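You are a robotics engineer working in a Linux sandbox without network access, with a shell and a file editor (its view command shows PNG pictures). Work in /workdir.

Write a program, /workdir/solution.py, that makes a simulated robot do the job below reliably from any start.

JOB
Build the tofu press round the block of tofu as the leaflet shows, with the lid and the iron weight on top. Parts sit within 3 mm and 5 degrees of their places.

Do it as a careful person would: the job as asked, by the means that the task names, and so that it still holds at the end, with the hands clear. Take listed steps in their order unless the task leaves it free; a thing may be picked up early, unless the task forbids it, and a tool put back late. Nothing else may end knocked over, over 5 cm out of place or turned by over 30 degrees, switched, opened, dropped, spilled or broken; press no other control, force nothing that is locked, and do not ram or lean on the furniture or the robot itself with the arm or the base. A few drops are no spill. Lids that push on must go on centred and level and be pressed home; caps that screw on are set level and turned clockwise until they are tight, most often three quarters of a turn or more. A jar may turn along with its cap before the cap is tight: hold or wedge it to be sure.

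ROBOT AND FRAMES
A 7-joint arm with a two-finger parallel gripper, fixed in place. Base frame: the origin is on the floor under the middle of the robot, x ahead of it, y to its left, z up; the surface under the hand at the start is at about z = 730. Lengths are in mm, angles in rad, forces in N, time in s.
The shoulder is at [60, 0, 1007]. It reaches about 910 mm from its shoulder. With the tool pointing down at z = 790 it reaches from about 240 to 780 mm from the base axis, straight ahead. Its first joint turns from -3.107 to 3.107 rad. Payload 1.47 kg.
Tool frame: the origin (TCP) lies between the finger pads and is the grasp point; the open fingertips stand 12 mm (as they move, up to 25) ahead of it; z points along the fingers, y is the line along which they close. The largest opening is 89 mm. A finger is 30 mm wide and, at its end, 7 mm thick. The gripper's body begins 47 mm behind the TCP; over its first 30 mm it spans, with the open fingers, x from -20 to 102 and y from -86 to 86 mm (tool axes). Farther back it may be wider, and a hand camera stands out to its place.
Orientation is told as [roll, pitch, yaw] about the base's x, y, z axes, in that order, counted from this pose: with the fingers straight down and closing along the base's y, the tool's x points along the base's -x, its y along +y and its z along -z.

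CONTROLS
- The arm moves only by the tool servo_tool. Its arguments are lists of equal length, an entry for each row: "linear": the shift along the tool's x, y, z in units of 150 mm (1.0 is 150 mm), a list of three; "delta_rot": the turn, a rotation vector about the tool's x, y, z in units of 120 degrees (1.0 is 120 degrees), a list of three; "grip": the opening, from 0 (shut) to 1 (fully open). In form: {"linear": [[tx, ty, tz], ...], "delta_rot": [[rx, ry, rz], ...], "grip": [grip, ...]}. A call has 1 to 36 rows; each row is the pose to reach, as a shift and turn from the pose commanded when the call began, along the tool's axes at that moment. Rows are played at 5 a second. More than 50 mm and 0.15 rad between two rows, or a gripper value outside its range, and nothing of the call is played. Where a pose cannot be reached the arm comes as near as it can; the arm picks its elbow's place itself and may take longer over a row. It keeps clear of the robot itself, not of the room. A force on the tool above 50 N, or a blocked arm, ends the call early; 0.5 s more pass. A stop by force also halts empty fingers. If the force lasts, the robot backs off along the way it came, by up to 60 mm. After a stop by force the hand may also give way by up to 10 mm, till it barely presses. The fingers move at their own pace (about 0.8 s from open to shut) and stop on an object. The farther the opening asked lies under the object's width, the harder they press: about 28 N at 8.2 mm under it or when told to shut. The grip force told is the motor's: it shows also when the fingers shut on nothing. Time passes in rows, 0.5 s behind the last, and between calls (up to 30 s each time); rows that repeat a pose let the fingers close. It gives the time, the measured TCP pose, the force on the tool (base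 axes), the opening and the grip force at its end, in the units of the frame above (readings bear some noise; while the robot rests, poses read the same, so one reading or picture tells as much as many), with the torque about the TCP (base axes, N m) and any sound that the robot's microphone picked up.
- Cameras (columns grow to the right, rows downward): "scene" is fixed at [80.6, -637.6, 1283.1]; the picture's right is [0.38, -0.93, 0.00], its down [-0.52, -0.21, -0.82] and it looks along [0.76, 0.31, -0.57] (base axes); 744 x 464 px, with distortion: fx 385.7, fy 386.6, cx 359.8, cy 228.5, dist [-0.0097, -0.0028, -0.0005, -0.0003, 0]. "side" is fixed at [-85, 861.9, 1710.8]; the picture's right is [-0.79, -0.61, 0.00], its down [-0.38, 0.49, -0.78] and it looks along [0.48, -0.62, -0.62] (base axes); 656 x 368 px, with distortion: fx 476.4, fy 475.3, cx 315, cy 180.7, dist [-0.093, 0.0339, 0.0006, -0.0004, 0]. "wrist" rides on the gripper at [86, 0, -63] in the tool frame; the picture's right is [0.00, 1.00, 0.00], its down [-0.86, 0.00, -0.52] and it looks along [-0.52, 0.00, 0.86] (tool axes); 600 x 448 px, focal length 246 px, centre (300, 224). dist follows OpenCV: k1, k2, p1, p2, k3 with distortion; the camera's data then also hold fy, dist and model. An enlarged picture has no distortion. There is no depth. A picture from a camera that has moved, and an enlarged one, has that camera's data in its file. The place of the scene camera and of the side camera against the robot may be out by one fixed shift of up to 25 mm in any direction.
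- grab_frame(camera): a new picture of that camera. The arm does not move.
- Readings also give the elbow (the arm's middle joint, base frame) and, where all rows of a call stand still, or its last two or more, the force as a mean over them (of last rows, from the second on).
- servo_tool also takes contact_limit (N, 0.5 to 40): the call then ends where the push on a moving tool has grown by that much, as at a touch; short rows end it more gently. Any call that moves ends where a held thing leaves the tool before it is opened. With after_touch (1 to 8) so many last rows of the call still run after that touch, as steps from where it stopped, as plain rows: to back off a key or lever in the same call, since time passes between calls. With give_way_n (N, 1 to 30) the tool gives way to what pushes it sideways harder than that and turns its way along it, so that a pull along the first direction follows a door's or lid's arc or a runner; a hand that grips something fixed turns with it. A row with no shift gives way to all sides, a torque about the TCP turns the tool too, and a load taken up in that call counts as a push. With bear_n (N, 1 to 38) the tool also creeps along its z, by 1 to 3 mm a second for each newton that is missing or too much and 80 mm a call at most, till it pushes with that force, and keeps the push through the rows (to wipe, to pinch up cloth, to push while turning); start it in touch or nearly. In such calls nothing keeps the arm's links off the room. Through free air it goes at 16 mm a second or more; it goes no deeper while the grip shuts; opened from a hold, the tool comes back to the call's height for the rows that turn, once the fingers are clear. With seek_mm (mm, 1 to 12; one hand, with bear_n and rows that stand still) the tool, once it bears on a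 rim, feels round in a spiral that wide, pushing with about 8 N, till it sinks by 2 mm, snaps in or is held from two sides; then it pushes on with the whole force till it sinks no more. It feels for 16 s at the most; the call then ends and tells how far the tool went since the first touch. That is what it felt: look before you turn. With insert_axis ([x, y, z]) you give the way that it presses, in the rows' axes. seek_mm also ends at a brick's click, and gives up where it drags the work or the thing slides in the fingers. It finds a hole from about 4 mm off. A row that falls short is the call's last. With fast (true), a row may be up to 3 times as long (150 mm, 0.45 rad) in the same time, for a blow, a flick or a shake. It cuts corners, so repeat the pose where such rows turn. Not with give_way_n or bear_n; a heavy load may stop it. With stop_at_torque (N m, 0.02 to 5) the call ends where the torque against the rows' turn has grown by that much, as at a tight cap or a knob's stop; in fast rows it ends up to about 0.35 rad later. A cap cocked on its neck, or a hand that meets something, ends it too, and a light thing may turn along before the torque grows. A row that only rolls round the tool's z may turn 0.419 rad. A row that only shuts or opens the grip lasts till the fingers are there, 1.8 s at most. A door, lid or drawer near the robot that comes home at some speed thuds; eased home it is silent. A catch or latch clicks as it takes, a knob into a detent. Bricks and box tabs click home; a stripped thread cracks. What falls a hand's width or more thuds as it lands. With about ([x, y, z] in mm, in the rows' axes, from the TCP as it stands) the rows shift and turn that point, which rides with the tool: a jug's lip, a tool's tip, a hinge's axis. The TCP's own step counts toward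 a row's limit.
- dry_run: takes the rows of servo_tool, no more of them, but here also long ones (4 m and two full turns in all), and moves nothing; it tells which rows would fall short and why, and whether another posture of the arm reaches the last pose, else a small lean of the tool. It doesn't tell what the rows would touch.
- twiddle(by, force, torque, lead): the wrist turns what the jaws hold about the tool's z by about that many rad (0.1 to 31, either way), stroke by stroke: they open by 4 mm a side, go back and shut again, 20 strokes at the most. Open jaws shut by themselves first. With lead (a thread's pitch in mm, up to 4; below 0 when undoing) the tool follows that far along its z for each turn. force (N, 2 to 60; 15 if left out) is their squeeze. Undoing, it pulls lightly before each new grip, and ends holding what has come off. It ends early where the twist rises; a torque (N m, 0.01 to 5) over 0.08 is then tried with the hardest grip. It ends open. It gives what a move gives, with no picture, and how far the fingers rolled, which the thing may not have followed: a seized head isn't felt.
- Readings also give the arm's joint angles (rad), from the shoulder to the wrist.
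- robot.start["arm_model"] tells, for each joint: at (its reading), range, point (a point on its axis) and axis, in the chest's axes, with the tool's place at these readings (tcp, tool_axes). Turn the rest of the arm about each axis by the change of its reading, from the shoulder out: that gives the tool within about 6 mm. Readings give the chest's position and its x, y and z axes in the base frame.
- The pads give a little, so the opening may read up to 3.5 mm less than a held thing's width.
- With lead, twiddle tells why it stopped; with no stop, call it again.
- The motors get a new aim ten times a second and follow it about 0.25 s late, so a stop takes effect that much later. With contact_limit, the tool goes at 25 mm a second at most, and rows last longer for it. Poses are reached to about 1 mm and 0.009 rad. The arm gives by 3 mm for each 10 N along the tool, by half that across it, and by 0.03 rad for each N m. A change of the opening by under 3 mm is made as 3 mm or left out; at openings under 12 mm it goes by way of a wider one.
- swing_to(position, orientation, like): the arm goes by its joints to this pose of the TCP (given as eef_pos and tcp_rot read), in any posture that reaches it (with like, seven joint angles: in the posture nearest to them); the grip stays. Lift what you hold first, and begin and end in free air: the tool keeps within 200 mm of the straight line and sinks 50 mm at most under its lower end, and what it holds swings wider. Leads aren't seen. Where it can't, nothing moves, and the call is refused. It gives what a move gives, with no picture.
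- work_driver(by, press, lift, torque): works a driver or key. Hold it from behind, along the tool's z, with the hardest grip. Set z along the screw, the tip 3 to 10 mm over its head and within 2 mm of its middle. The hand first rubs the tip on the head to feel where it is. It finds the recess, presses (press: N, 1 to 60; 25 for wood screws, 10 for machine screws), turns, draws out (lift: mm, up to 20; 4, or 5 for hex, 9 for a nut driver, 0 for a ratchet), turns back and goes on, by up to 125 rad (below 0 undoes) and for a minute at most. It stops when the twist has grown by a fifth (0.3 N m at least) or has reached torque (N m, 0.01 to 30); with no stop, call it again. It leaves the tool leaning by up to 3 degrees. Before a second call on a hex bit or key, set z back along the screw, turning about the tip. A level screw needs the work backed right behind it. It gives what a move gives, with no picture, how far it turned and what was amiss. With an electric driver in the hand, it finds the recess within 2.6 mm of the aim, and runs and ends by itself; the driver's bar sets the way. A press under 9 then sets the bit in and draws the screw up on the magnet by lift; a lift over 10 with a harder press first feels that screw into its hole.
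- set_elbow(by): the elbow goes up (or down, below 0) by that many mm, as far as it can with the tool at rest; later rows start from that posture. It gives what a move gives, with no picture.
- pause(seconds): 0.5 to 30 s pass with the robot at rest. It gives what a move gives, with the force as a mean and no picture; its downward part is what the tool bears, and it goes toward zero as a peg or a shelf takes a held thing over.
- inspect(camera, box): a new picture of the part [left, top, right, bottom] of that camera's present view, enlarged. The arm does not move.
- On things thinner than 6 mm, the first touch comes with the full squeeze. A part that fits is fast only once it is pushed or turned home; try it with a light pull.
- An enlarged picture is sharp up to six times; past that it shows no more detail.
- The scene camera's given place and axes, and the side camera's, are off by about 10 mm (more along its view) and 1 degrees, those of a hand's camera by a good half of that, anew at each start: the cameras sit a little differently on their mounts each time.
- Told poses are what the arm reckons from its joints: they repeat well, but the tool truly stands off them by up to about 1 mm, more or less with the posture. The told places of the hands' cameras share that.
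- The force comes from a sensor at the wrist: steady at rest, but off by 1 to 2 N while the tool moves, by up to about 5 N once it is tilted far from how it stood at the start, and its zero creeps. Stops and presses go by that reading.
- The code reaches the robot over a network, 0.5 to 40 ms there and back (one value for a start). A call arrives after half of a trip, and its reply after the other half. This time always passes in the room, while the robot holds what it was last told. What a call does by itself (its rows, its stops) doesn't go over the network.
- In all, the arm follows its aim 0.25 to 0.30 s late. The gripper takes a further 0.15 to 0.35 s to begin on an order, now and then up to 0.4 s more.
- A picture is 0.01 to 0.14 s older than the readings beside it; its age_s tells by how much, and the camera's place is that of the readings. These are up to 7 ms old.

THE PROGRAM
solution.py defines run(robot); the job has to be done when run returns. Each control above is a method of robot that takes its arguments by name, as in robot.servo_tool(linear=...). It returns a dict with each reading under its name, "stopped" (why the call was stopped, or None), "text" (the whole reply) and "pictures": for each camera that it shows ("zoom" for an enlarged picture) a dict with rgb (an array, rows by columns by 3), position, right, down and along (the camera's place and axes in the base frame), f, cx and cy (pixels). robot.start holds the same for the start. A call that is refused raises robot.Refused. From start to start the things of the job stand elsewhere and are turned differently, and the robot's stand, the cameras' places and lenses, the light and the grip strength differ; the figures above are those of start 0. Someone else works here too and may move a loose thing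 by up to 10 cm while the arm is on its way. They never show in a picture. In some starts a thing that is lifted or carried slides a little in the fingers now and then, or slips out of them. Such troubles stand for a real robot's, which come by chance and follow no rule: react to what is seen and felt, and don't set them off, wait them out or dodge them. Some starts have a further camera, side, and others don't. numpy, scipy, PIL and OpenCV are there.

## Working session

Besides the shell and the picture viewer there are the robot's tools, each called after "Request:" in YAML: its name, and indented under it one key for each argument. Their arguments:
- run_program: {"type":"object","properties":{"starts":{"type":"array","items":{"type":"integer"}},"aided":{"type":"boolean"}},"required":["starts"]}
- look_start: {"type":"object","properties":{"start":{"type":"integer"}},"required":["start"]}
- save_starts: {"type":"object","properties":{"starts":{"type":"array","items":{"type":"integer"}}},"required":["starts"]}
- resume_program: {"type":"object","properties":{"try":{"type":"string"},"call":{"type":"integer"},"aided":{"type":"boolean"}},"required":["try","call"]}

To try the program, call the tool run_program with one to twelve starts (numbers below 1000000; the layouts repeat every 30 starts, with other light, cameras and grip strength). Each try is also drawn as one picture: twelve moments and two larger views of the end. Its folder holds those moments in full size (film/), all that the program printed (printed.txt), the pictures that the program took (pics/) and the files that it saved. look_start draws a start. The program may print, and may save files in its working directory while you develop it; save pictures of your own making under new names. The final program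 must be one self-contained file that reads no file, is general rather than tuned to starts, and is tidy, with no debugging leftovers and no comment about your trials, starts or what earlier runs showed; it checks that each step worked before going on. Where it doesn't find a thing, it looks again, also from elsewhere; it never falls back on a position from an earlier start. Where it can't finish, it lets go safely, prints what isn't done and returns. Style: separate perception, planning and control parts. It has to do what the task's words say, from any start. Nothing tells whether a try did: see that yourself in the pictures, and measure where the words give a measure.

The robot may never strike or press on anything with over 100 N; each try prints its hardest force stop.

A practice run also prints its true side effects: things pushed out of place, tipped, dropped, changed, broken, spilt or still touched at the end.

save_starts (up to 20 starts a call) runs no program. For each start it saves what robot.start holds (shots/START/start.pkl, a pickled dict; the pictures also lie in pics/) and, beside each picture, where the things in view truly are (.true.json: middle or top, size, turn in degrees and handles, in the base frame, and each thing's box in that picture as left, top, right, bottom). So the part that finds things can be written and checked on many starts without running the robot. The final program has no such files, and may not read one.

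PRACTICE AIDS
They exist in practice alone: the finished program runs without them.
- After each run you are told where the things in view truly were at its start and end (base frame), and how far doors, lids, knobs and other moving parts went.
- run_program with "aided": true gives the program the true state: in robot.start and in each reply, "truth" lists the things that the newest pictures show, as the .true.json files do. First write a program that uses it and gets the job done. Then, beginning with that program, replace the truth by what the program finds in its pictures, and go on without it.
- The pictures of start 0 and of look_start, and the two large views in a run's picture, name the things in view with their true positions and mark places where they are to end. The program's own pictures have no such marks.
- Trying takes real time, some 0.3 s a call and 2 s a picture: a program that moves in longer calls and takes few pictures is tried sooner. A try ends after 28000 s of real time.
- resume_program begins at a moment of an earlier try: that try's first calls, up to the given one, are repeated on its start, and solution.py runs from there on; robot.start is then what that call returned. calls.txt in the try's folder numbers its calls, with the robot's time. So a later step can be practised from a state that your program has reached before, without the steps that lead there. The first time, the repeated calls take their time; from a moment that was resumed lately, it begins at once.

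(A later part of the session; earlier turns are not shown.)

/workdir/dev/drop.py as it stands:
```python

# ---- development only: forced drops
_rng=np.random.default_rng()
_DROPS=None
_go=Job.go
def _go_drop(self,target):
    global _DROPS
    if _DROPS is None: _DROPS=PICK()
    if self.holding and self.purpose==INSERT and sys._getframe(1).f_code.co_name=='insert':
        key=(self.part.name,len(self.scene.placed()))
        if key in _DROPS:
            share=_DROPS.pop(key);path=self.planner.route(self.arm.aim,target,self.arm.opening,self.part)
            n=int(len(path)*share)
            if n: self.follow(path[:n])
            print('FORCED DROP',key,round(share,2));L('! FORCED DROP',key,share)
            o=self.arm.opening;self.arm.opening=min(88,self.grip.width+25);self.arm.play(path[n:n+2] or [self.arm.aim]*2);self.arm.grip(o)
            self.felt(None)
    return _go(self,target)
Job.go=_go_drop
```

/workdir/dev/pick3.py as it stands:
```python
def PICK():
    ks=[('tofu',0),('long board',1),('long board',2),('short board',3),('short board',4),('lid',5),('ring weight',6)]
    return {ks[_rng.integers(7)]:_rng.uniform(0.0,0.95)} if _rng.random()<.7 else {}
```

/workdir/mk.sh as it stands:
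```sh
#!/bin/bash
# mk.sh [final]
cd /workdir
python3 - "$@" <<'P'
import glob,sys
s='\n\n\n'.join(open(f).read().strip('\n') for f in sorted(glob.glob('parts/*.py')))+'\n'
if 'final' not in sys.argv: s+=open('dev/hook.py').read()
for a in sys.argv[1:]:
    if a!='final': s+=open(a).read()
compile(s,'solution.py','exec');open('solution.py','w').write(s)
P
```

```bash
cd /workdir; cat parts/45_scene.py
```

```text
# =============================================================================
# Perception: what is where
# =============================================================================

ON_TABLE = (12, 12, 1.0, FIXED, FIXED, 0.15)
STANDING = (12, 12, 2.5, 0.003, 0.003, 0.15)
LOOSE = (12, 12, 10, 0.15, 0.15, 0.15)
ANY_HEIGHT = (12, 12, 12, FIXED, FIXED, 0.15)
UNCALIBRATED = (12, 12, 12, 0.03, 0.03, 0.15)
BUILT_IN = (3, 3, 1.2, 0.003, 0.003, 0.03)
SEATED = (3, 3, 2, 0.02, 0.03, 0.05)
ON_SLAB = (4, 4, 0.7, 0.005, 0.005, 0.05)
UNMOVED = (0.3, 0.2, 1, 0.002, 0.005, 0.005)
UNDER_WALLS = (2, 2, 1, 0.002, 0.002, 0.01)
WIDE_REACHES = (10, 6, 3, 1.5, 1.5)
NEAR_REACHES = (5, 3, 1.5, 1.5)
SLIDES = [(sink, swing) for swing in (0, -7, 7) for sink in (0, 4, 9, 14)]

# The ways a part may lie, the usual one first: (roll in degrees, height over the table).
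BOARD_RESTS = ((0, 8), (0, 0), (90, 0), (90, 20), (110, 0), (70, 0), (0, 24))
RESTS = {
    TOFU: ((0, 4), (0, 26), (90, 4)),
    LONG: BOARD_RESTS,
    SHORT: BOARD_RESTS,
    LID: ((0, 0), (0, 16), (0, 74), (0, 96), (110, 0)),
    RING: ((0, 0), (0, 12), (0, 26), (0, 90), (90, 0)),
}


class Part:
    """A part of the press: where it is, and the places on the slab that it may take."""

    def __init__(self, shape, places):
        self.shape, self.places = shape, places
        self.name = shape.name
        self.pose = None
        self.place = None
        self.failed_grips = []
        self.misfits = self.shoves = 0

    def corners(self):
        return self.shape.corners(self.pose)


def face_points(shape, pose):
    """Points spread over the part's upper face."""
    up = np.argmax(np.abs(pose[2, :3]))
    spread = [np.linspace(-0.33, 0.33, 4) if k != up else [0.5 * np.sign(pose[2, up])] for k in range(3)]
    return carry(pose, np.array(list(itertools.product(*spread))) * shape.size - Z * shape.size[2] / 2)


def middle_of(shape, pose):
    return carry(pose, -Z * shape.size[2] / 2)


def flipped(shape, pose):
    """The same outline, upside down."""
    return pose @ about(-Z * shape.size[2] / 2, turn(X, np.pi))


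def levelled(pose, z=None):
    return level(pose[0, 3], pose[1, 3], pose[2, 3] if z is None else z, yaw_of(pose))


def facing(pose, like):
    """The pose of a symmetric thing, or that pose turned end for end, whichever is nearer to another."""
    return pose @ turn(Z, np.pi * (pose[:3, 0] @ like[:3, 0] < 0))


def is_home(shape, pose, goal, slack=1.0):
    """Whether a part is in its place, with some margin left for what the pictures cannot tell."""
    miss = (middle_of(shape, pose) - middle_of(shape, goal)) / slack
    angle = (tilt_of(pose) if shape is RING else gap(facing(pose, goal), goal)[1]) / slack
    return np.hypot(*miss[:2]) < (1.8 if shape is RING else 2.2) and -4.5 < miss[2] < 2.3 and angle < deg(1.6 if shape in BOARDS else 3.5)


def area_round(pose, reach):
    return [(centre - reach, centre + reach) for centre in pose[:2, 3]]


class Scene:
    def __init__(self):
        self.mount = NOMINAL_MOUNT
        self.table = TABLE_Z
        self.slab = self.rack = self.leaflet = self.grey = None
        self.spots = []
        wall, lid = LONG.size[2] - GROOVE_DEPTH, TOFU_HEIGHT + LID_THICKNESS
        self.tofu = Part(TOFU, [shift(z=TOFU_HEIGHT)])
        grooves = [shift(0, s * GROOVE_Y, wall) for s in (-1, 1)]
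        slots = [level(s * SLOT_X, 0, wall, deg(90)) for s in (-1, 1)]
        self.boards = [Part(LONG, grooves), Part(LONG, grooves), Part(SHORT, slots), Part(SHORT, slots)]
        self.lid = Part(LID, [shift(z=lid)])
        self.ring = Part(RING, [shift(z=lid + RING_HEIGHT)])
        self.parts = [self.tofu, *self.boards, self.lid, self.ring]
        self.racked = [(board, place) for board, (_, place) in zip(self.boards, RACK_PLACES)]
        self.press_lost = False

    def placed(self):
        return [part for part in self.parts if part.place is not None]

    def loose(self):
        return [part for part in self.parts if part.place is None]

    def missing(self):
        return ["slab"] * self.press_lost + [part.name for part in self.parts if part.pose is None]

    def free_places(self, part):
        taken = [other.place for other in self.placed()]
        return [place for place in part.places if not any(place is t for t in taken)]

    def set_slab(self, pose):
        """The parts that are built in move with the slab."""
        for part in self.placed():
            part.pose = pose @ inverse(self.slab) @ part.pose
        self.slab = pose

    def boxes(self, without=(), grow=0.0):
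        """Everything known that stands on the table."""
        things = [(SLAB, self.slab), (RACK, self.rack)] + [(p.shape, p.pose) for p in self.parts if p not in without]
        boxes = [b for shape, pose in things if pose is not None and shape not in without
                 for b in shape.boxes(pose, grow)]
        if self.leaflet is not None:
            sheet = self.leaflet @ rigid(np.c_[X, np.cross(LEAFLET_UP, X), LEAFLET_UP])
            boxes.append((sheet @ shift(0, 20, 150), np.array([210, 22, 150]) + grow))
        return boxes

    def press(self):
        """The slab with the parts that are built in, as one shape."""
        members = [(part.shape, inverse(self.slab) @ part.pose) for part in self.placed()]
        return joined("press", SLAB.size, [(SLAB, np.eye(4)), *members])

    # ---- following things from picture to picture

    def track(self, part, views, guess=None, reaches=WIDE_REACHES):
        """Fits a part near where it was last seen. A rigid part is taken as upright if that fits as well."""
        guess = part.pose if guess is None else guess
        blockers = self.boxes([part], 1.5)
        fit = fit_shape(part.shape, guess, views, self.mount, LOOSE, blockers, reaches)
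        if part.shape is not TOFU and min(tilt_of(guess), tilt_of(fit.pose)) < deg(4):
            start = levelled(guess if tilt_of(guess) < deg(4) else fit.pose)
            upright = fit_shape(part.shape, start, views, self.mount, STANDING, blockers, reaches)
            if upright.score > fit.score - 0.04:
                return upright
        return fit

    def track_held(self, part, view, grip):
        """Fits a part between the pads, where it can only slide and swing.

        Tofu is as narrow as the grip. The lid's edges are easily taken for those
        of the walls behind it, so it counts as unmoved unless a slide fits far better.
        """
        shape = make_tofu(view.opening) if part.shape is TOFU else part.shape
        pose = view.tool @ inverse(grip.squared(inverse(part.pose) @ view.tool))
        across = view.tool[:3, 1]
        up = max(pose[:3, :3].T, key=lambda axis: abs(axis[2]) - abs(axis @ across))
        up = up * np.sign(up[2])
        pads = rigid(np.c_[np.cross(across, up), across, up], carry(view.tool, Z * (fingertip(view.opening) - 10)))
        held = inverse(pads) @ pose
        model = joined(shape.name, shape.size, [(shape, held)])
        freedom = (5, 1.2, 4, grip.play, 0.08, 0.1 if shape is LID else grip.play + 0.008)
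        blockers, best = self.boxes([part], 1.0), None
        for sink, swing in SLIDES:
            guess = pads @ turn(Y, deg(swing)) @ shift(z=-sink)
            fit = fit_shape(model, guess, [view], self.mount, freedom, blockers, (6, 3, 1.5, 1.5))
            if fit.seen > 15 and (best is None or fit.score > best.score + 0.02):
                best = fit
            if best and best.score > 0.72 and gap(pads, best.pose)[0] < 2.5:
                break
        if best and shape is LID:
            unmoved = fit_shape(model, pads, [view], self.mount, UNMOVED, blockers, (1.5, 1.5))
            best = unmoved if unmoved.score > best.score - 0.15 else best
        if best:
            best.pose = best.pose @ held
        return best

    def track_press(self, views):
        """Fits the slab with what is built on it. Returns whether it is about where it was."""
        anchor = levelled(self.slab, self.table + SLAB_HEIGHT)
        fit = fit_shape(self.press(), self.slab, views, self.mount, BUILT_IN,
                        self.boxes([SLAB, *self.placed()], 2.0), NEAR_REACHES, anchor=anchor)
        found = fit.score >= (0.5 if len(views) == 1 else 0.45)
        if found:
            self.set_slab(fit.pose)
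        return found

    def track_slab(self, views):
        """Fits the slab by itself, in views that show it on both sides of the walls, since these may lean."""
        fit = fit_shape(SLAB, levelled(self.slab), views, self.mount, UNDER_WALLS, self.boxes([SLAB], 1.0), (3, 2, 1.5))
        found = fit.score > 0.65 and fit.seen > 22
        if found:
            self.slab = fit.pose
        return found

    # ---- calibrating

    def sight_slab(self, view, area):
        """Where the slab seems to be in one view. Before the camera is calibrated, it may seem higher or lower."""
        best = None
        for guess in TableMap([view], self.mount, area).candidates(SLAB, shift(z=self.table + SLAB_HEIGHT), np.pi, 2):
            for share in (0, 0.05, -0.05):
                start = shift(*share * (view.tool @ self.mount - guess)[:3, 3]) @ guess
                start = fit_shape(SLAB, start, [view], self.mount, ANY_HEIGHT, (), (12, 8, 4)).pose
                fit = fit_shape(SLAB, start, [view], self.mount, UNCALIBRATED, (), (4, 2, 1.5))
                if fit.seen > 100 and fit.score > (best.score if best else 0.36):
                    best = fit
        return best

    def spot_slab(self, views):
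        fits = [fit for fit in (self.sight_slab(view, WORK_AREA) for view in views) if fit]
        if fits:
            self.slab = levelled(max(fits, key=lambda fit: fit.score * min(fit.seen, 250)).pose, TABLE_Z + SLAB_HEIGHT)
        return bool(fits)

    def calibrate(self, close_views, wide_views):
        """Finds how the hand camera sits on its mount, and the table's height, from the views of the slab that agree."""
        sightings = [(view, self.sight_slab(view, area_round(self.slab, 160))) for view in close_views]
        sightings = [(view, facing(fit.pose, self.slab)) for view, fit in sightings if fit and fit.score > 0.5]
        for subset in itertools.chain(*(itertools.combinations(sightings, count) for count in (5, 4, 3))):
            mount, slab, error = hand_eye(*zip(*subset), self.slab)
            if error < 0.6:
                break
        else:
            return False
        fit = fit_shape(SLAB, slab, close_views + wide_views, mount, (20, 20, 0.2, FIXED, FIXED, 0.1), (),
                        (3, 2, 1.5, 1.5), (3, 3, 3, 0.006, 0.006, 0.006))
        if fit.score < 0.35:
            return False
        self.slab, self.mount, self.table = fit.pose, fit.mount, fit.pose[2, 3] - SLAB_HEIGHT
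        middle = carry(self.slab, [(x, y, 0) for x in range(-45, 46, 15) for y in (-18, -8, 8, 18)])
        self.grey = median_at(middle, close_views, self.mount, map(log_colours, close_views))
        return True

    # ---- searching

    def search(self, table_map, shape, rest, sweep, freedom=ON_TABLE, without=(), count=3):
        """Fits of the likeliest places of a shape, the best first."""
        blockers = self.boxes([shape, *without], 1.5)
        fits = [fit_shape(shape, guess, table_map.views, self.mount, freedom, blockers, (8, 4, 2, 1.5))
                for guess in table_map.candidates(shape, raised(rest, self.table), sweep, count)]
        return sorted((fit for fit in fits if fit.seen > 15), key=lambda fit: -fit.score)

    def find_press(self, table_map):
        """Finds the slab again, with what is built on it."""
        fits = self.search(table_map, self.press(), shift(z=SLAB_HEIGHT), 2 * np.pi, without=[SLAB, *self.placed()])
        if not fits or fits[0].score < 0.45:
            return False
        self.set_slab(facing(fits[0].pose, self.slab))
        return True

    def find_leaflet(self, table_map):
        fits = self.search(table_map, LEAFLET, np.eye(4), 2 * np.pi)
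        if fits and fits[0].score > 0.35:
            self.leaflet = fits[0].pose

    def find_rack(self, table_map):
        """Finds the rack, with the boards that last stood in it."""
        members = [(RACK, np.eye(4))] + [(board.shape, place) for board, place in self.racked]
        fits = self.search(table_map, joined(RACK.name, RACK.size, members), shift(z=RACK.size[2]), 2 * np.pi,
                           without=[RACK, *self.boards])
        if fits and fits[0].score > 0.42:
            self.rack = fits[0].pose
            for board, place in self.racked:
                if board.pose is None:
                    board.pose = self.rack @ place

    def merit(self, part, fit, views):
        """The score of a fit; less if the colour is wrong, and none under the table or inside another thing."""
        shape, others = part.shape, self.boxes([part])
        points = np.vstack([face_points(shape, fit.pose), middle_of(shape, fit.pose)])
        tint = median_at(points[:-1], views, self.mount, [tints(view, self.grey) for view in views], others)
        sunk = depth_inside(points, others) > 2.5 or shape.corners(fit.pose)[:, 2].min() < self.table - 6
        if sunk or tint is None or fit.seen < 15:
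            return 0.0
        return fit.score - 0.28 * (not looks_right(shape, tint))

    def fits_of(self, part, table_map):
        """Fits of the ways that a part may lie, a list for each, and last of any way that a wooden one may have fallen."""
        shape = part.shape
        for roll, height in RESTS[shape]:
            sweep = 2 * np.pi if roll else np.pi * (shape is not RING)
            freedom = LOOSE if roll or height > 8 or shape is TOFU else STANDING
            yield self.search(table_map, shape, shape.lying(turn(X, deg(roll)), height), sweep, freedom, [part], 6)
        if shape not in (TOFU, RING):
            wood = WoodMap(table_map, self.grey, self.boxes([part, RACK, SLAB], 2.5))
            yield [self.track(part, table_map.views, guess) for guess in wood.candidates(shape)]

    def find_part(self, part, table_map, margin):
        """Takes the fit of most merit; a good upright one ends the search."""
        shape, views = part.shape, table_map.views
        least = 0.42 if shape in (LID, RING) else 0.52
        best, best_merit = None, 0.0
        for fits in self.fits_of(part, table_map):
            for fit in fits:
                merit = self.merit(part, fit, views)
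                if merit > best_merit + 0.02:
                    best, best_merit = fit, merit
            if best_merit > least + 0.1 and tilt_of(best.pose) < deg(10):
                break
        if best_merit > least + margin:
            guesses = [best.pose, flipped(shape, best.pose)][:1 + (shape in BOARDS)]
            part.pose = max((self.track(part, views, guess, NEAR_REACHES) for guess in guesses), key=lambda f: f.score).pose
            part.failed_grips = []

    def find_missing(self, table_map, margin=0.0):
        """Searches for everything whose place is not known. With a margin, only clear fits of the parts count."""
        if self.press_lost:
            self.press_lost = not self.find_press(table_map)
        if self.leaflet is None:
            self.find_leaflet(table_map)
        if self.rack is None:
            self.find_rack(table_map)
        for part in self.loose():
            if part.pose is None:
                self.find_part(part, table_map, margin)

    def forget_moved(self, views, centre, held=None):
        """Follows what has been pushed a little near a place, and forgets where the things that have gone were."""
        def near(pose):
            return pose is not None and np.hypot(*(pose - centre)[:2, 3]) < 260

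        if near(self.slab):
            self.press_lost = not (self.track_press(views) or self.track_slab(views))
        loose = [part for part in self.loose() if part is not held and part.pose is not None]
        if near(self.rack):
            places = [(part, inverse(self.rack) @ part.pose) for part in loose if part.shape in BOARDS]
            self.racked = [(b, place) for b, place in places if tilt_of(place) < 0.1 and np.abs(place[:3, 3]).max() < 85]
            fit = fit_shape(RACK, self.rack, views, self.mount, ON_TABLE, self.boxes([RACK], 1.5), WIDE_REACHES)
            self.rack = fit.pose if fit.score > 0.4 else None
        for part in loose:
            if near(part.pose):
                fit = self.track(part, views)
                if fit.seen > 15:
                    part.pose = fit.pose if self.merit(part, fit, views) > 0.5 else None

    def forget_knocked(self, views):
        """No longer counts as built in the walls that have been knocked out of their places."""
        for board in self.boards:
            if board.place is not None:
                fit = self.fit_seated(board, views)
                if fit.seen > 60 and (fit.score < 0.4 or not is_home(board.shape, fit.pose, self.slab @ board.place, 2.2)):
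                    board.place = board.pose = None

    def tofu_shows(self):
        """Whether the tofu is on the slab, and nothing but the walls near it."""
        covers = [part for part in (*self.loose(), self.lid)
                  if np.all(np.abs(carry(inverse(self.slab), middle_of(part.shape, part.pose))[:2]) < (110, 75))]
        return self.tofu.place is not None and not covers

    # ---- judging

    def adopt(self, part):
        """Counts a loose part as built in if it sits in one of its free places; with less margin after misfits."""
        for place in self.free_places(part):
            if is_home(part.shape, part.pose, self.slab @ place, np.clip(0.85 + 0.15 * part.misfits, 1.0, 1.3)):
                part.place, part.pose = place, facing(self.slab @ place, part.pose)
                return True
        return False

    def fit_seated(self, part, views):
        return fit_shape(part.shape, part.pose, views, self.mount, SEATED, self.boxes([part], 1.0), NEAR_REACHES)

    def track_seated(self, part, views):
        """Fits a part that should be in the press. Returns whether the views show it."""
        fit = self.fit_seated(part, views)
        if fit.score >= 0.45:
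            part.pose = fit.pose
        return fit.score >= 0.45

    def tofu_miss(self, views):
        """How far the tofu on the slab lies from its place, or None if the views do not show it."""
        tofu, home = self.tofu, self.slab @ self.tofu.place
        best = None
        for guess in (tofu.pose, *(home @ shift(x) for x in (0, -10, 10, -20, 20, -30, 30))):
            fit = fit_shape(TOFU, guess, views, self.mount, ON_SLAB, self.boxes([tofu], 1.0), (6, 3, 1.5, 1.5))
            if fit.score > (best.score if best else 0.55):
                best = fit
            if fit.score > 0.8:
                break
        if best is None:
            return None
        tofu.pose = levelled(best.pose, home[2, 3])
        return (tofu.pose - home)[:3, 3]

    def confirm(self, part, views):
        return self.track_seated(part, views) and self.adopt(part)
```

```bash
cd /workdir; cat parts/70_arm.py; cat dev/hook.py
```

```text
# =============================================================================
# Control: the arm, the gripper and the hand camera
# =============================================================================

MAX_ROWS = 36
FELL_SHORT = "not carried out in full"


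class Trouble(Exception):
    """A step did not work out."""


class Stuck(Exception):
    """The job cannot be finished."""


def short_steps(poses):
    """The poses after the first, with more put in where a row would be too long."""
    for a, b in zip(poses, poses[1:]):
        count = int(max(np.divide(gap(a, b), (48, 0.145)))) + 1
        yield from (a @ twist(untwist(inverse(a) @ b) * (i + 1) / count) for i in range(count))


class Arm:
    def __init__(self, robot):
        self.robot = robot
        self.kinematics = Kinematics(robot.start)
        self.reading = robot.start
        self.opening = FULL_OPENING
        self.offsets = []
        self.pictured, self.still = None, True
        self.first_view = self.note(View(robot.start["pictures"]["wrist"], self.width))
        self.aim = self.pose

    @property
    def width(self):
        return self.reading["width"]

    @property
    def force(self):
        return np.array(self.reading["ft_force"])

    @property
    def pose(self):
        """The tool's pose, on the scale of the hand camera's told places, which are the finer ones."""
        if self.pictured is not None:
            return self.pictured
        offset, pose = np.mean(self.offsets[-12:], axis=0), self.told_pose()
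        return rigid(rotation(offset[3:]) @ pose[:3, :3], pose[:3, 3] + offset[:3])

    def told_pose(self):
        turned = Rotation.from_euler("xyz", self.reading["tcp_rot"]).as_matrix()
        return rigid(turned @ TOOL_DOWN, self.reading["eef_pos"])

    def note(self, view):
        if self.pictured is None:
            told = self.told_pose()
            self.offsets.append(np.r_[(view.tool - told)[:3, 3], rotvec(view.tool[:3, :3] @ told[:3, :3].T)])
        self.pictured = view.tool
        return view

    def take(self, reading, aim):
        """Keeps track of the commanded pose, from which the rows of the next call count."""
        self.reading, self.pictured, self.still = reading, None, False
        distance, angle = gap(aim, self.pose)
        if reading["stopped"] or distance > 3.5 or angle > 0.02:
            self.aim = self.pose
        elif gap(aim, self.aim)[0] > 10:
            self.aim = aim @ twist(0.25 * untwist(inverse(aim) @ self.pose))
        else:
            self.aim = aim
        return reading["stopped"]

    def settle(self):
        """Lets the arm come to rest; the force is then a mean."""
        if not self.still:
            self.reading, self.still = self.robot.pause(seconds=0.7), True

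    def picture(self, box=None):
        self.settle()
        if box is None:
            picture = self.robot.grab_frame(camera="wrist")["pictures"]["wrist"]
        else:
            picture = self.robot.inspect(camera="wrist", box=[int(b) for b in box])["pictures"]["zoom"]
        return self.note(View(picture, self.width))

    def close_up(self, points, mount, margin=12.0):
        """An enlarged picture of these points, and of a margin (mm) round them."""
        self.settle()
        lens = self.first_view
        pixels, depth = lens.project(mount, carry(lens.tool @ inverse(self.pose), points))
        rim = (margin * lens.f / np.maximum(depth, 30))[:, None]
        low = np.clip((pixels - rim).min(0), 0, lens.size - 80)
        high = np.clip((pixels + rim).max(0), low + 75, lens.size)
        return self.picture(np.r_[low, high])

    def play(self, poses, **options):
        """Plays one call of rows. Returns why it was stopped, or None."""
        steps = np.array([untwist(inverse(self.aim) @ pose) for pose in poses])
        try:
            reading = self.robot.servo_tool(
                linear=(steps[:, :3] / 150).tolist(), delta_rot=(steps[:, 3:] / deg(120)).tolist(),
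                grip=[float(np.clip(self.opening / FULL_OPENING, 0, 1))] * len(poses), **options)
        except self.robot.Refused as refusal:
            raise Trouble(f"a move was refused ({refusal})") from refusal
        return self.take(reading, poses[-1])

    def follow(self, poses, **options):
        """Plays a path in as few calls as the limits of a call allow. Returns why it did not get there, or None."""
        poses = list(short_steps([self.aim, *poses]))
        while poses:
            count = 1
            while count < min(len(poses), MAX_ROWS) and gap(self.aim, poses[count])[1] < 2.8:
                count += 1
            stopped = self.play(poses[:count], **options)
            if stopped:
                return stopped
            if np.any(np.greater(gap(self.pose, poses[count - 1]), (25, 0.15))):
                return FELL_SHORT
            poses = poses[count:]
        return None

    def lower(self, top, depth, limit, step=0.8):
        """Goes to a pose close by, then slowly straight down until a touch."""
        count = int(np.clip(depth / step, 3, MAX_ROWS - 1))
        return self.play([raised(top, -depth * i / count) for i in range(count + 1)], contact_limit=limit)

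    def rub(self, shifts, force):
        """Moves sideways while bearing down with a force."""
        rows = [shift(*offset) @ self.aim for offset in shifts]
        stopped = self.play(rows, bear_n=force, insert_axis=(-self.aim[2, :3]).tolist())
        self.aim = self.pose
        return stopped

    def wiggle(self, radius, force):
        """Bears down lightly and circles, so that a part that has caught on a rim finds its way in."""
        radii = np.interp(np.arange(24), (0, 8, 17, 22), (0.3, radius, radius, 0))
        return self.rub([rotation(Z * i * np.pi / 4) @ X * r for i, r in enumerate(radii)], force)

    def swing(self, target):
        """Goes by the joints into the plain posture. Returns whether it got there."""
        angles = Rotation.from_matrix(target[:3, :3] @ TOOL_DOWN).as_euler("xyz")
        try:
            reading = self.robot.swing_to(position=target[:3, 3].tolist(), orientation=angles.tolist(),
                                          like=self.kinematics.posture(target))
        except self.robot.Refused:
            return False
        return not self.take(reading, target)

    def grip(self, opening):
        self.opening = opening
        return self.play([self.aim] * 2)

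    def let_go(self, opening):
        """Takes the push off before opening, so that the fingers do not spring forward."""
        self.play([raised(self.pose, 0.5)] * 2)
        return self.grip(opening)


# ---- development only
import pickle,time,traceback,sys
np.set_printoptions(precision=2,suppress=True,linewidth=220)
_LOG=[];_PICS=[];_FITS=[]
def L(*a): _LOG.append(' '.join(str(x) for x in a))
def show(T): return '[%.2f %.2f %.2f] yaw %.2f tilt %.2f'%(*T[:3,3],np.degrees(yaw_of(T)),np.degrees(tilt_of(T)))
def tw(T):
    s=untwist(T);return '(%.2f %.2f %.2f | %.2f %.2f %.2f)'%(*s[:3],*np.degrees(s[3:]))
class Rec:
    def __init__(s,robot): s.r=robot;s.start=robot.start;s.Refused=robot.Refused;s.n=0;s.width=robot.start['width'];s.truth=None;s.known={}
    def __getattr__(s,name):
        def f(**kw):
            r=getattr(s.r,name)(**kw);s.n+=1;s.width=r.get('width',s.width)
            if name in('servo_tool','swing_to'):
                t=r['text'];snd=[l for l in t.split('\n') if 'sound' in l.lower() or 'heard' in l.lower()]
                L('   #%d %s rows %d %s t%.1f pos %s F %s w %.1f gf %.1f %s %s'%(s.n,name[:5],len(kw.get('grip',[])),{k:v for k,v in kw.items() if k not in('linear','delta_rot','grip','position','orientation','like','insert_axis')} or '',r['time_s'],np.array(r['eef_pos']),np.array(r['ft_force']),r['width'],r['grasp_force'],r['stopped'] or '',snd or ''))
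            for p in (r.get('pictures') or {}).values():
                q={k:v for k,v in p.items() if k!='rgb'};q['png']=cv2.imencode('.png',p['rgb'])[1]
                _PICS.append(dict(tag='',n=s.n,pic=q,width=s.width,zoom=name=='inspect',truth=r.get('truth')));s.truth=r.get('truth')
            if name in('grab_frame','inspect'):
                for t in r.get('truth') or []:
                    k=s.known.setdefault(t['name'],[])
                    if k and min(np.linalg.norm(np.array(t['centre'])-c) for c in k)>6: L('   TRUTH',t['name'],t['centre'],t.get('yaw'),'tilt',t.get('tilt'))
                    k.append(t['centre'])
            return r
        return f
_vi=View.__init__
def _v(self,p,o): _vi(self,p,o);self.idx=len(_PICS)-1
View.__init__=_v
_fs=fit_shape
def fit_shape(shape,guess,views,mount,freedom,blockers=(),*a,**k):
    f=_fs(shape,guess,views,mount,freedom,blockers,*a,**k)
    who=sys._getframe(1).f_code.co_name
    _FITS.append(dict(name=shape.name,samples=None if shape in (SLAB,TOFU,LONG,SHORT,LID,RING,LEAFLET) else shape.samples.astype('f4'),solids=shape.solids,guess=guess,pose=f.pose,mount=f.mount,views=[v.idx for v in views],blockers=list(blockers),freedom=freedom,score=f.score,who=who,a=a,k=k))
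    if who=='track_slab': _FITS[-1]['who']='alone'
    if who=='track_held' and freedom is not UNMOVED and getattr(_fs,'last',-9)==views[0].idx and f.score<=_fs.best+.02: return f
    _fs.last=views[0].idx;_fs.best=f.score
    if who=='<listcomp>': who='astray'
    if who not in('search','sight_slab') or f.score>.45:
        tr=''
        for t in (_PICS[views[-1].idx]['truth'] or []) if len(views)<3 else []:
            if (shape.name.split()[0] in t['name'] and 'plate' not in t['name'] or shape.name=='press' and 'slab' in t['name']) and np.hypot(*(np.array(t['centre'][:2])-f.pose[:2,3]))<25: tr='true %s %s top %s'%(t['centre'],t.get('yaw'),t['foot_top_z'][1])
        L('  fit%d %s %s sc %.2f n %.0f %s d %s %s'%(len(_FITS)-1,who,shape.name,f.score,f.seen,show(f.pose),tw(inverse(guess)@f.pose),tr))
    return f
def _wrap(name):
    g=getattr(Job,name)
    def h(self,*a,**k):
        L('>',name,self.part.name if self.part else '',*([self.purpose,'w%.1f'%self.grip.width,'grasp '+tw(self.grip.pose@rigid(TOOL_DOWN))+tw(self.grip.settle),'spare %.0f'%self.arm.kinematics.spare_reach(self.grip.tool(self.part)),show(self.part.pose)] if name=='take' else []))
        try: return g(self,*a,**k)
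        except (Trouble,Stuck) as e: L('! Trouble in',name,e);raise
    setattr(Job,name,h)
for _n in [n for n in vars(Job) if not n.startswith('_') and callable(vars(Job)[n]) and n not in('felt','follow','go','look','sight_held','sight_press','sight','build','explore','creep','rise','stand_back','line_up','choose','approach','release','fingers_hold','move','lift','wide_view','search_on','sight_tofu','sight_press_from_above','sight_press_from_round','centre_tofu')]: _wrap(_n)
_home=is_home
def is_home(shape,pose,goal,*a):
    r=_home(shape,pose,goal,*a)
    if gap(pose,goal)[0]<30: L('  HOME',sys._getframe(1).f_code.co_name,shape.name,r,tw(inverse(goal@shift(z=-shape.size[2]/2))@facing(pose,goal)@shift(z=-shape.size[2]/2)))
    return r
_tm=Scene.tofu_miss
def _tmm(self,views):
    r=_tm(self,views);t={t['name']:t['centre'] for t in _PICS[-1]['truth'] or []}
    L('  TOFU',r,np.array(t['firm tofu block'][:2])-t['grooved stone slab'][:2] if 'firm tofu block' in t and 'grooved stone slab' in t else '');return r
Scene.tofu_miss=_tmm
_SNAPS=[]
_mv=Job.move
def _move(self):
    sc=self.scene;lit=lambda a:None if a is None else np.asarray(a).tolist()
    if not self.holding:
        _SNAPS.append((self.arm.robot.n,dict(mount=lit(sc.mount),table=float(sc.table),slab=lit(sc.slab),rack=lit(sc.rack),leaflet=lit(sc.leaflet),grey=lit(sc.grey),spots=[(float(r),lit(p)) for r,p in sc.spots],
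          parts=[(lit(p.pose),None if p.place is None else [q is p.place for q in p.places].index(True)) for p in sc.parts],model=self.arm.robot.start['arm_model'],chest=lit(self.arm.robot.start['chest position']),opening=float(self.arm.opening))))
        L('SNAP',self.arm.robot.n)
    return _mv(self)
Job.move=_move
_play=Arm.play
def _p(self,poses,*a,**k):
    r=_play(self,poses,*a,**k);_LOG[-1]+=' err '+tw(inverse(poses[-1])@self.pose);return r
Arm.play=_p
_run=run
def run(robot):
    t0=time.time()
    try: _run(Rec(robot))
    except Exception: L(traceback.format_exc());print(traceback.format_exc()[-600:])
    finally:
        L('real',time.time()-t0);open('log.txt','w').write('\n'.join(_LOG));pickle.dump(dict(pics=_PICS,fits=_FITS),open('log.pkl','wb'));pickle.dump(_SNAPS,open('snaps.pkl','wb'))
```

```bash
cd /workdir; cat parts/80_job.py
```

```text
# =============================================================================
# The job
# =============================================================================

SURVEY = ((-30, 90), (-330, 90), (-250, 270), (30, 270), (330, 270), (250, 90))
SLAB_VIEWS = ((90, -25, 290), (130, 10, 230), (180, 0, 290), (270, -25, 290), (270, 30, 270))
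SURVEY_HEIGHT = 1100.0
CARRY_HEIGHT = 118.0
LOOKING_OPENING = 14.0
TOFU_SQUEEZE = 7.0
LIGHT_TOUCH = 2.0
MAX_MOVES = 60


class Job:
    def __init__(self, robot):
        self.arm = Arm(robot)
        self.scene = Scene()
        self.planner = Planner(self.scene, self.arm.kinematics)
        self.surveyed = False
        self.part = self.grip = self.purpose = self.grasp = None
        self.holding, self.unloaded, self.mishaps = False, 0.0, 0

    # ---- moving

    def fingers_hold(self):
        """Whether the part is between the fingers. Tofu is held so lightly that its weight has to tell."""
        arm, width = self.arm, self.grip.width
        if self.part.shape is TOFU:
            return arm.reading["grasp_force"] > 0.8 or self.unloaded - arm.force[2] > 1.8
        return arm.reading["grasp_force"] > 1.5 and -5 < arm.width - width < 6

    def felt(self, stopped):
        """Follows the held part through a move, and notices when it is gone."""
        if self.holding:
            self.part.pose = self.arm.pose @ inverse(self.grasp)
            if not self.fingers_hold():
                self.arm.settle()
            if not self.fingers_hold():
                self.holding = False
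                raise Trouble(f"the {self.part.name} slipped out of the fingers")
        return stopped

    def follow(self, path):
        stopped = self.felt(self.arm.follow(path))
        if stopped == FELL_SHORT:
            self.unfold()
        if stopped:
            raise Trouble(f"a move was {stopped}")

    def unfold(self):
        """Brings an arm that has got itself into a corner back into its plain posture, high over the table."""
        arm = self.arm
        self.felt(arm.follow(self.planner.rise(arm.aim, max(SURVEY_HEIGHT - arm.pose[2, 3], 1)), contact_limit=10.0))
        if arm.pose[2, 3] > self.scene.table + 220:
            outward = unit(arm.pose[:2, 3])
            arm.swing(tool_pose((*outward * 480, SURVEY_HEIGHT), np.arctan2(-outward[1], -outward[0])))
            self.felt(None)

    def go(self, target):
        path = self.planner.route(self.arm.aim, target, self.arm.opening, self.part if self.holding else None)
        if path is None:
            raise Trouble("there is no clear way")
        self.follow(path)

    def creep(self, target, limit):
        """A short straight move that ends at a touch. Returns whether there was one."""
        arm, before = self.arm, self.arm.force
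        stopped = self.felt(arm.follow(arm.kinematics.path(arm.aim, target, 5), contact_limit=limit))
        return bool(stopped) or np.linalg.norm(arm.force - before) > limit

    def rise(self, height):
        if height > 1:
            self.follow(self.planner.rise(self.arm.aim, height))

    # ---- looking

    def look(self, shape, pose, margin=12.0):
        return self.arm.close_up(shape.corners(pose), self.scene.mount, margin)

    def wide_view(self):
        view = self.arm.picture()
        if self.holding:
            view.load = self.part.shape.boxes(view.tool @ inverse(self.grasp), 4.0)
        return view

    def stand_back(self):
        """Rises for wide views. Empty fingers are then nearly shut, so that they hide the least."""
        self.rise(self.scene.table + 220 - self.arm.pose[2, 3])
        if not self.holding:
            self.arm.opening = LOOKING_OPENING

    def survey(self, nudge=0.0):
        """Wide views of the whole table."""
        arm, views = self.arm, []
        self.stand_back()
        self.follow(self.planner.rise(arm.aim, max(SURVEY_HEIGHT - arm.pose[2, 3], 1), 30))
        for y, yaw in SURVEY:
            pose = self.planner.within_reach(tool_pose((540 + nudge, y, SURVEY_HEIGHT - abs(nudge)), deg(yaw + nudge / 4)))
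            if self.surveyed or not arm.swing(pose):
                self.go(pose)
            self.surveyed = True
            views.append(self.wide_view())
        return views

    def views_round(self, pose, distance=340):
        """Three views of a place on the table, from different sides."""
        self.stand_back()
        point, views = np.array([pose[0, 3], max(pose[1, 3], RIGHT_LIMIT), self.scene.table + 40]), []
        for yaw in np.arctan2(point[1], point[0]) + deg([100, 180, 260]):
            self.go(self.planner.within_reach(view_pose(point, yaw, 0, distance, 0.5 if self.holding else 0.25)))
            views.append(self.wide_view())
        return views

    def calibrate(self):
        """Finds the slab, and with it the camera's mount. Returns the map of the table."""
        scene = self.scene
        for nudge in (0, 60, -60):
            wide_views, close_views = self.survey(nudge), []
            if scene.spot_slab(wide_views):
                for yaw, pitch, distance in SLAB_VIEWS:
                    self.go(self.planner.within_reach(view_pose(scene.slab[:3, 3], deg(yaw), deg(pitch), distance)))
                    close_views.append(self.look(SLAB, scene.slab, 25))
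                if scene.calibrate(close_views, wide_views):
                    return TableMap(wide_views, scene.mount)
        raise Stuck("the slab was not found")

    def search_on(self, views=()):
        """Surveys the table anew for as long as something has no known place. Views just taken are used too."""
        scene = self.scene
        for nudge in (60, -60, 0):
            if scene.missing():
                scene.find_missing(TableMap([*views, *self.survey(nudge)], scene.mount))
                views = ()
        if scene.missing():
            raise Stuck(f"the {scene.missing()[0]} was not found")

    def take_stock(self, pose):
        """Looks afresh at everything round a place where something went amiss."""
        scene, held = self.scene, self.part if self.holding else None
        views = self.views_round(pose)
        table_map = TableMap(views, scene.mount, area_round(pose, 250))
        scene.forget_moved(views, pose, held)
        scene.find_missing(table_map, margin=0.1)
        if not scene.press_lost:
            scene.forget_knocked(views)
        self.search_on(views)
        for part in scene.loose():
            if part is not held and part.shape is scene.loose()[0].shape:
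                scene.adopt(part)

    def sight(self, part, views):
        """Fits a loose part afresh; if it lies askew, to the earlier views as well."""
        views.append(self.look(part.shape, part.pose, 20))
        fit = self.scene.track(part, views[-1:])
        if fit.score < 0.55:
            raise Trouble(f"the {part.name} is not where it was")
        if tilt_of(fit.pose) > deg(10) and len(views) > 1:
            fit = self.scene.track(part, views, fit.pose, NEAR_REACHES)
        part.pose = fit.pose

    def sight_held(self):
        """Finds how the part lies between the fingers. Returns whether it was made out."""
        part = self.part
        view = self.look(part.shape, part.pose)
        self.felt(None)
        fit = self.scene.track_held(part, view, self.grip)
        if fit is None or fit.score < 0.4:
            return False
        part.pose, self.grasp = fit.pose, inverse(fit.pose) @ view.tool
        return True

    def sight_press(self):
        """Fits the press afresh from where the hand is. Returns the views that show it, if there are any."""
        views = [self.look(SLAB, self.scene.slab)]
        return views if self.scene.track_press(views) else []

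    def sight_press_from_above(self):
        """From straight above, an error in height does not pass for one sideways."""
        scene = self.scene
        for _ in range(2):
            self.rise(scene.table + 150 - self.arm.pose[2, 3])
            self.go(self.planner.overhead_view())
            views = self.sight_press()
            if views:
                scene.track_slab(views)
                return views
            self.take_stock(scene.slab)
        return self.sight_press_from_round()

    def sight_press_from_round(self):
        views = self.views_round(self.scene.slab, 270)
        self.scene.track_press(views)
        self.scene.track_slab(views)
        return views

    # ---- taking and letting go

    def approach(self, part, grip):
        """Brings the open fingers round a part, looking at it on the way."""
        self.arm.opening, views = grip.opening, []
        for distance in (120, 50, 18)[:2 + grip.shallow]:
            self.go(self.planner.within_reach(backed(grip.tool(part), distance), 3))
            self.sight(part, views)
        if not self.arm.kinematics.reaches(grip.tool(part), 0.0):
            raise Trouble(f"the {part.name} lies farther off than it seemed")
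        if self.creep(grip.tool(part), 3.0) and gap(self.arm.pose, grip.tool(part))[0] > 3.5:
            raise Trouble(f"the fingers met something on their way to the {part.name}")

    def take(self):
        arm, part, grip = self.arm, self.part, self.grip
        part.failed_grips.append(grip.pose)
        self.approach(part, grip)
        self.unloaded = arm.force[2]
        if arm.grip(grip.width - TOFU_SQUEEZE if part.shape is TOFU else 0):
            arm.grip(arm.opening)
        if not self.fingers_hold():
            raise Trouble(f"the {part.name} is not between the fingers")
        part.failed_grips.pop()
        part.pose, grip.settle = part.pose @ grip.settle, np.eye(4)
        self.holding, self.grasp, self.mishaps = True, inverse(part.pose) @ arm.pose, 0

    def lift(self):
        self.rise(self.scene.table + CARRY_HEIGHT - self.part.corners()[:, 2].min())
        self.sight_held()

    def release(self):
        """Opens the fingers and draws them back the way they came."""
        parting, self.holding, self.grip = self.grip.parting, False, None
        self.arm.let_go(parting)
        self.creep(self.planner.within_reach(backed(self.arm.aim, 30), 1), 8.0)
        self.rise(45)

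    def drag(self):
        """Slides the tofu nearer. Where it only shifts in the fingers, the move goes on."""
        arm = self.arm
        end = self.planner.best_drag(self.part, self.grip, self.grasp)[1]
        for _ in range(0 if end is None else 8):
            stopped = arm.follow(arm.kinematics.path(arm.aim, end, 8, inverse(self.grasp)), contact_limit=8.0)
            self.part.pose = arm.pose @ inverse(self.grasp)
            if not stopped or "left the tool" not in stopped or not self.fingers_hold():
                break
        self.release()

    def set_down(self):
        """Sets the held part on a bare spot of the table, from where it can be taken with a better grip."""
        rest = self.planner.best_rest(self.part, self.grip, self.grasp)[1]
        if rest is None:
            raise Stuck(f"there is no place to set the {self.part.name} down")
        self.go(self.planner.within_reach(raised(rest, 90) @ self.grasp))
        for height in (30, 8):
            self.sight_held()
            self.creep(raised(rest, height) @ self.grasp, 3.0)
        self.felt(self.arm.lower(self.arm.aim, 16, LIGHT_TOUCH))
        self.release()
        self.part.pose = rest
        if np.abs(rest[2, :3]).max() < 0.99:
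            self.part.pose = None
            self.take_stock(rest)

    def rub(self, part, move):
        """Draws the shut fingertips over a part's upper face, so that it slides with them."""
        arm, tool = self.arm, self.planner.best_touch(part, move)[1]
        if tool is None:
            raise Stuck(f"the {part.name} cannot be reached")
        arm.opening, steps = 0, max(10, int(np.linalg.norm(move) / 4.2))
        self.go(raised(tool, 45))
        if not self.creep(tool, 3.0):
            arm.lower(arm.aim, 12, LIGHT_TOUCH)
            arm.rub(np.outer(np.clip(np.arange(-4, steps + 3) / steps, 0, 1), move), 3.5)
        self.rise(50)

    def shove(self):
        """Slides a part that cannot be gripped where it lies into the open. Either way it is then looked for anew."""
        part, move = self.part, self.planner.best_shove(self.part)[1]
        part.shoves += 1
        if part.shoves > 5:
            raise Stuck(f"the {part.name} cannot be gripped where it lies")
        if move is not None:
            self.rub(part, move)
            part.pose = shift(*move) @ part.pose
        expected, part.pose = part.pose, None
        self.take_stock(expected)

    # ---- building in

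    def line_up(self, choice, height):
        """Holds the part at a height over its place, as the pictures of both show it."""
        for _ in range(4):
            if self.creep(raised(self.planner.goal(*choice), height) @ self.grasp, 3.0):
                return False
            if not (self.sight_held() and self.sight_press()):
                return False
            distance, angle = gap(self.part.pose, raised(self.planner.goal(*choice), height))
            if distance < 2.0 and angle < 0.012:
                return True
        return distance < 3.0 and angle < 0.025

    def seat(self, choice, beside):
        """Lowers the part till it bears, wiggling it if it catches, and looks whether it is home."""
        arm, part, goal, handling = self.arm, self.part, self.planner.goal(*choice), HANDLING[self.part.shape]
        foot = -Z * (SLOT_DEPTH if part.shape is SHORT else part.shape.size[2])
        miss = carry(goal, foot) + beside - carry(part.pose, foot)
        top = rigid(arm.aim[:3, :3], arm.pose[:3, 3] + miss * (1, 1, 0))
        floor = top[2, 3] + miss[2] - handling.overshoot
        self.felt(arm.lower(top, top[2, 3] - floor, LIGHT_TOUCH))
        for radius in (1.8, 2.4):
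            if part.shape is not TOFU and arm.pose[2, 3] > top[2, 3] - 11:
                self.felt(arm.wiggle(radius, 2.5))
        if part.shape in BOARDS or arm.pose[2, 3] > floor + 3:
            self.felt(arm.lower(arm.aim, max(arm.pose[2, 3] - floor, 1.5), handling.push))
        if part.shape in (LID, RING) and is_home(part.shape, part.pose, goal):
            return True
        return self.sight_held() and self.sight_press() and is_home(part.shape, part.pose, self.planner.goal(*choice))

    def insert(self):
        """Puts the held part into its place. Returns False if that cannot be done with this grip.

        A part that stays caught is tried again a little toward its lower side.
        """
        part, hovers, beside = self.part, HANDLING[self.part.shape].hovers, np.zeros(3)
        for _ in range(5):
            choice = self.planner.best_place(part, self.grip, self.grasp)[1]
            if choice is None:
                break
            self.go(self.planner.within_reach(raised(self.planner.goal(*choice), hovers[0] + 25) @ self.grasp, 3))
            if not self.sight_press():
                self.take_stock(self.scene.slab)
            elif all(self.line_up(choice, height) for height in hovers):
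                if self.seat(choice, beside):
                    self.release()
                    return True
                if part.shape is not TOFU and tilt_of(part.pose) > deg(1):
                    beside += 1.3 * unit(part.pose[:3, 2] * (1, 1, 0))
            self.lift()
        return False

    def check(self, part):
        """Looks whether the part that was let go sits in its place; if in doubt, from other sides too."""
        scene = self.scene
        views = self.sight_press_from_above() if part.shape in (LID, RING) else self.sight_press()
        if not scene.confirm(part, views) and not scene.confirm(part, views + self.sight_press_from_round()):
            part.misfits += 1
            raise Trouble(f"the {part.name} does not sit in its place")

    def sight_tofu(self):
        """Looks straight down into the press; if in doubt, from other sides too. Returns the tofu's miss."""
        views = self.sight_press_from_above()
        miss = self.scene.tofu_miss(views)
        return self.scene.tofu_miss(views + self.sight_press_from_round()) if miss is None else miss

    def centre_tofu(self):
        """Sees to it that the tofu lies in the middle, clear of where the boards go down.

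        It gives a little before it follows the fingers; how much, each nudge tells.
        """
        tofu, give, way = self.scene.tofu, 2.8, NONE
        for allowed in (1.7, 1.2, 1.4, 1.6, 1.8, 2.2, 2.6):
            miss = self.sight_tofu()
            if miss is None:
                tofu.place = tofu.pose = None
                raise Trouble("the tofu is no longer on the slab")
            if np.linalg.norm(miss) < allowed:
                return
            give, way = np.clip(give - 0.8 * miss @ way, 1.0, 6.0), -unit(miss)
            self.rub(tofu, give * way - miss)
        raise Trouble("the tofu is not in the middle")

    def inspect_press(self):
        """A last look from all sides, with the hand clear."""
        scene, views = self.scene, self.sight_press_from_round()
        for part in (*scene.boards, scene.ring):
            if not (scene.track_seated(part, views) and is_home(part.shape, part.pose, scene.slab @ part.place, 1.35)):
                part.place = None
                raise Stuck(f"the {part.name} has left its place")

    # ---- the order of work

    def choose(self):
        """The next part in the leaflet's order, and how to grip it; of two like boards, the easier one."""
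        loose = self.scene.loose()
        plans = [(*self.planner.plan(part), part) for part in loose if part.shape is loose[0].shape]
        _, self.grip, self.purpose, self.part = min(plans, key=lambda plan: plan[0])

    def move(self):
        """Takes the next part, unless one is still in the fingers, and brings it a step on."""
        if not self.holding:
            self.search_on()
            if self.scene.tofu_shows():
                self.centre_tofu()
            self.choose()
            if self.grip is None:
                self.shove()
                return
            self.take()
        if self.purpose == DRAG:
            self.drag()
            return
        self.lift()
        if self.purpose == INSERT and self.mishaps < 4 and self.insert():
            self.check(self.part)
        else:
            self.purpose = REST
            self.set_down()

    def recover(self):
        """After a mishap with empty fingers: draws back and finds out where things are now."""
        if self.grip and self.arm.opening < self.grip.parting:
            self.arm.grip(self.grip.parting)
        self.creep(self.planner.within_reach(backed(self.arm.aim, 40), 1), 10.0)
        self.take_stock(self.scene.slab if self.part.pose is None else self.part.pose)

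    def explore(self):
        scene = self.scene
        table_map = self.calibrate()
        scene.spots = table_map.bare_spots(scene.table, scene.grey)
        scene.find_missing(table_map)
        self.search_on()

    def build(self):
        unsure = False
        for _ in range(MAX_MOVES):
            try:
                if unsure:
                    self.recover()
                    unsure = False
                if not self.scene.loose():
                    self.inspect_press()
                    return
                self.move()
            except Trouble as trouble:
                print(f"Trying again: {trouble}.")
                self.mishaps += 1
                unsure = not self.holding
        raise Stuck("too many tries failed")

    def give_up(self):
        """Leaves the hand empty and clear of the table."""
        arm = self.arm
        with contextlib.suppress(Trouble, Stuck):
            if self.holding and self.purpose != DRAG:
                self.lift()
                self.set_down()
        with contextlib.suppress(Trouble):
            if self.holding:
                arm.follow(arm.kinematics.path(arm.aim, raised(arm.aim, -350), 5), contact_limit=3.0)
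                self.release()
            arm.follow(self.planner.rise(arm.aim, 100))


def run(robot):
    job = Job(robot)
    try:
        job.explore()
        job.build()
        print("Done: the press is built, with the lid and the weight on top.")
    except (Stuck, Trouble) as reason:
        job.give_up()
        print(f"Not done, because {reason}. Not in place:", ", ".join(part.name for part in job.scene.loose()))
```

```bash
cd /workdir; ./mk.sh dev/drop.py dev/pick3.py; cat sm; cat dev/fin.py; ls runs | tail -5; df -h /workdir | tail -1
```

```text
#!/bin/bash
# sm RUN... : short summary
for r in "$@"; do echo "== $r"; grep -E "^> (take|nudge_tofu|seat|take_stock|survey|views_round|set_down|drag|give_up)|^!|HOME|bear_n|left the tool|sound|Traceback|Error|^real" /workdir/runs/$r/log.txt | sed -E 's/\(0.00 0.00 0.00 \| 0.00 0.00 0.00\)//; s/ servo rows / r/; s/ err .*//; s/ yaw .*//; s/\.([0-9])[0-9]/.\1/g' | awk '/^> seat/{n++;next} /^!/{t=$0; sub(/^! Trouble in [a-z_]* /,"",t); if(t==l)next; l=t; print; next} {l=""} /HOME (adopt|inspect_press) .* True/&&!V{next} {print}' V=$V | cut -c1-150; done
import pickle,sys,glob,numpy as np,os
# fin.py GLOB... : final true offsets in the slab's frame
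np.set_printoptions(precision=1,suppress=True,linewidth=200)
for g in sys.argv[1:]:
  for d in sorted(glob.glob(f'/workdir/runs/{g}/log.pkl')):
    D=pickle.load(open(d,'rb'));T={}
    for p in D['pics'][-3:]:
        G={}
        for t in p['truth'] or []: G.setdefault(t['name'],[]).append(t)
        for k,v in G.items():
            if len(v)>=len(T.get(k,[])): T[k]=v
    if 'grooved stone slab' not in T: continue
    s=T['grooved stone slab'][0];a=np.radians(s['yaw']);R=np.array([[np.cos(a),np.sin(a)],[-np.sin(a),np.cos(a)]])
    o=lambda t:R@(np.array(t['centre'][:2])-s['centre'][:2])
    out=[]
    for k in ('firm tofu block','long mould board','short mould board','pressing lid','iron ring weight'):
        for t in T.get(k,[]):
            v=o(t)
            if 'long' in k: v[1]-=36.5*np.sign(v[1])
            if 'short' in k: v[0]-=62.5*np.sign(v[0])
            out.append('%s %4.1f,%4.1f%s'%(k.split()[0][0].upper() if 'mould' in k else k.split()[1][:2],*v,'!' if np.hypot(*v)>2.2 else ' '))
    print('%-12s'%d.split('/')[-2],' '.join(out))
048_start63
048_start65
048_start66
048_start71
048_start76
/dev/vda        252G  7.4G   74G  10% /
```

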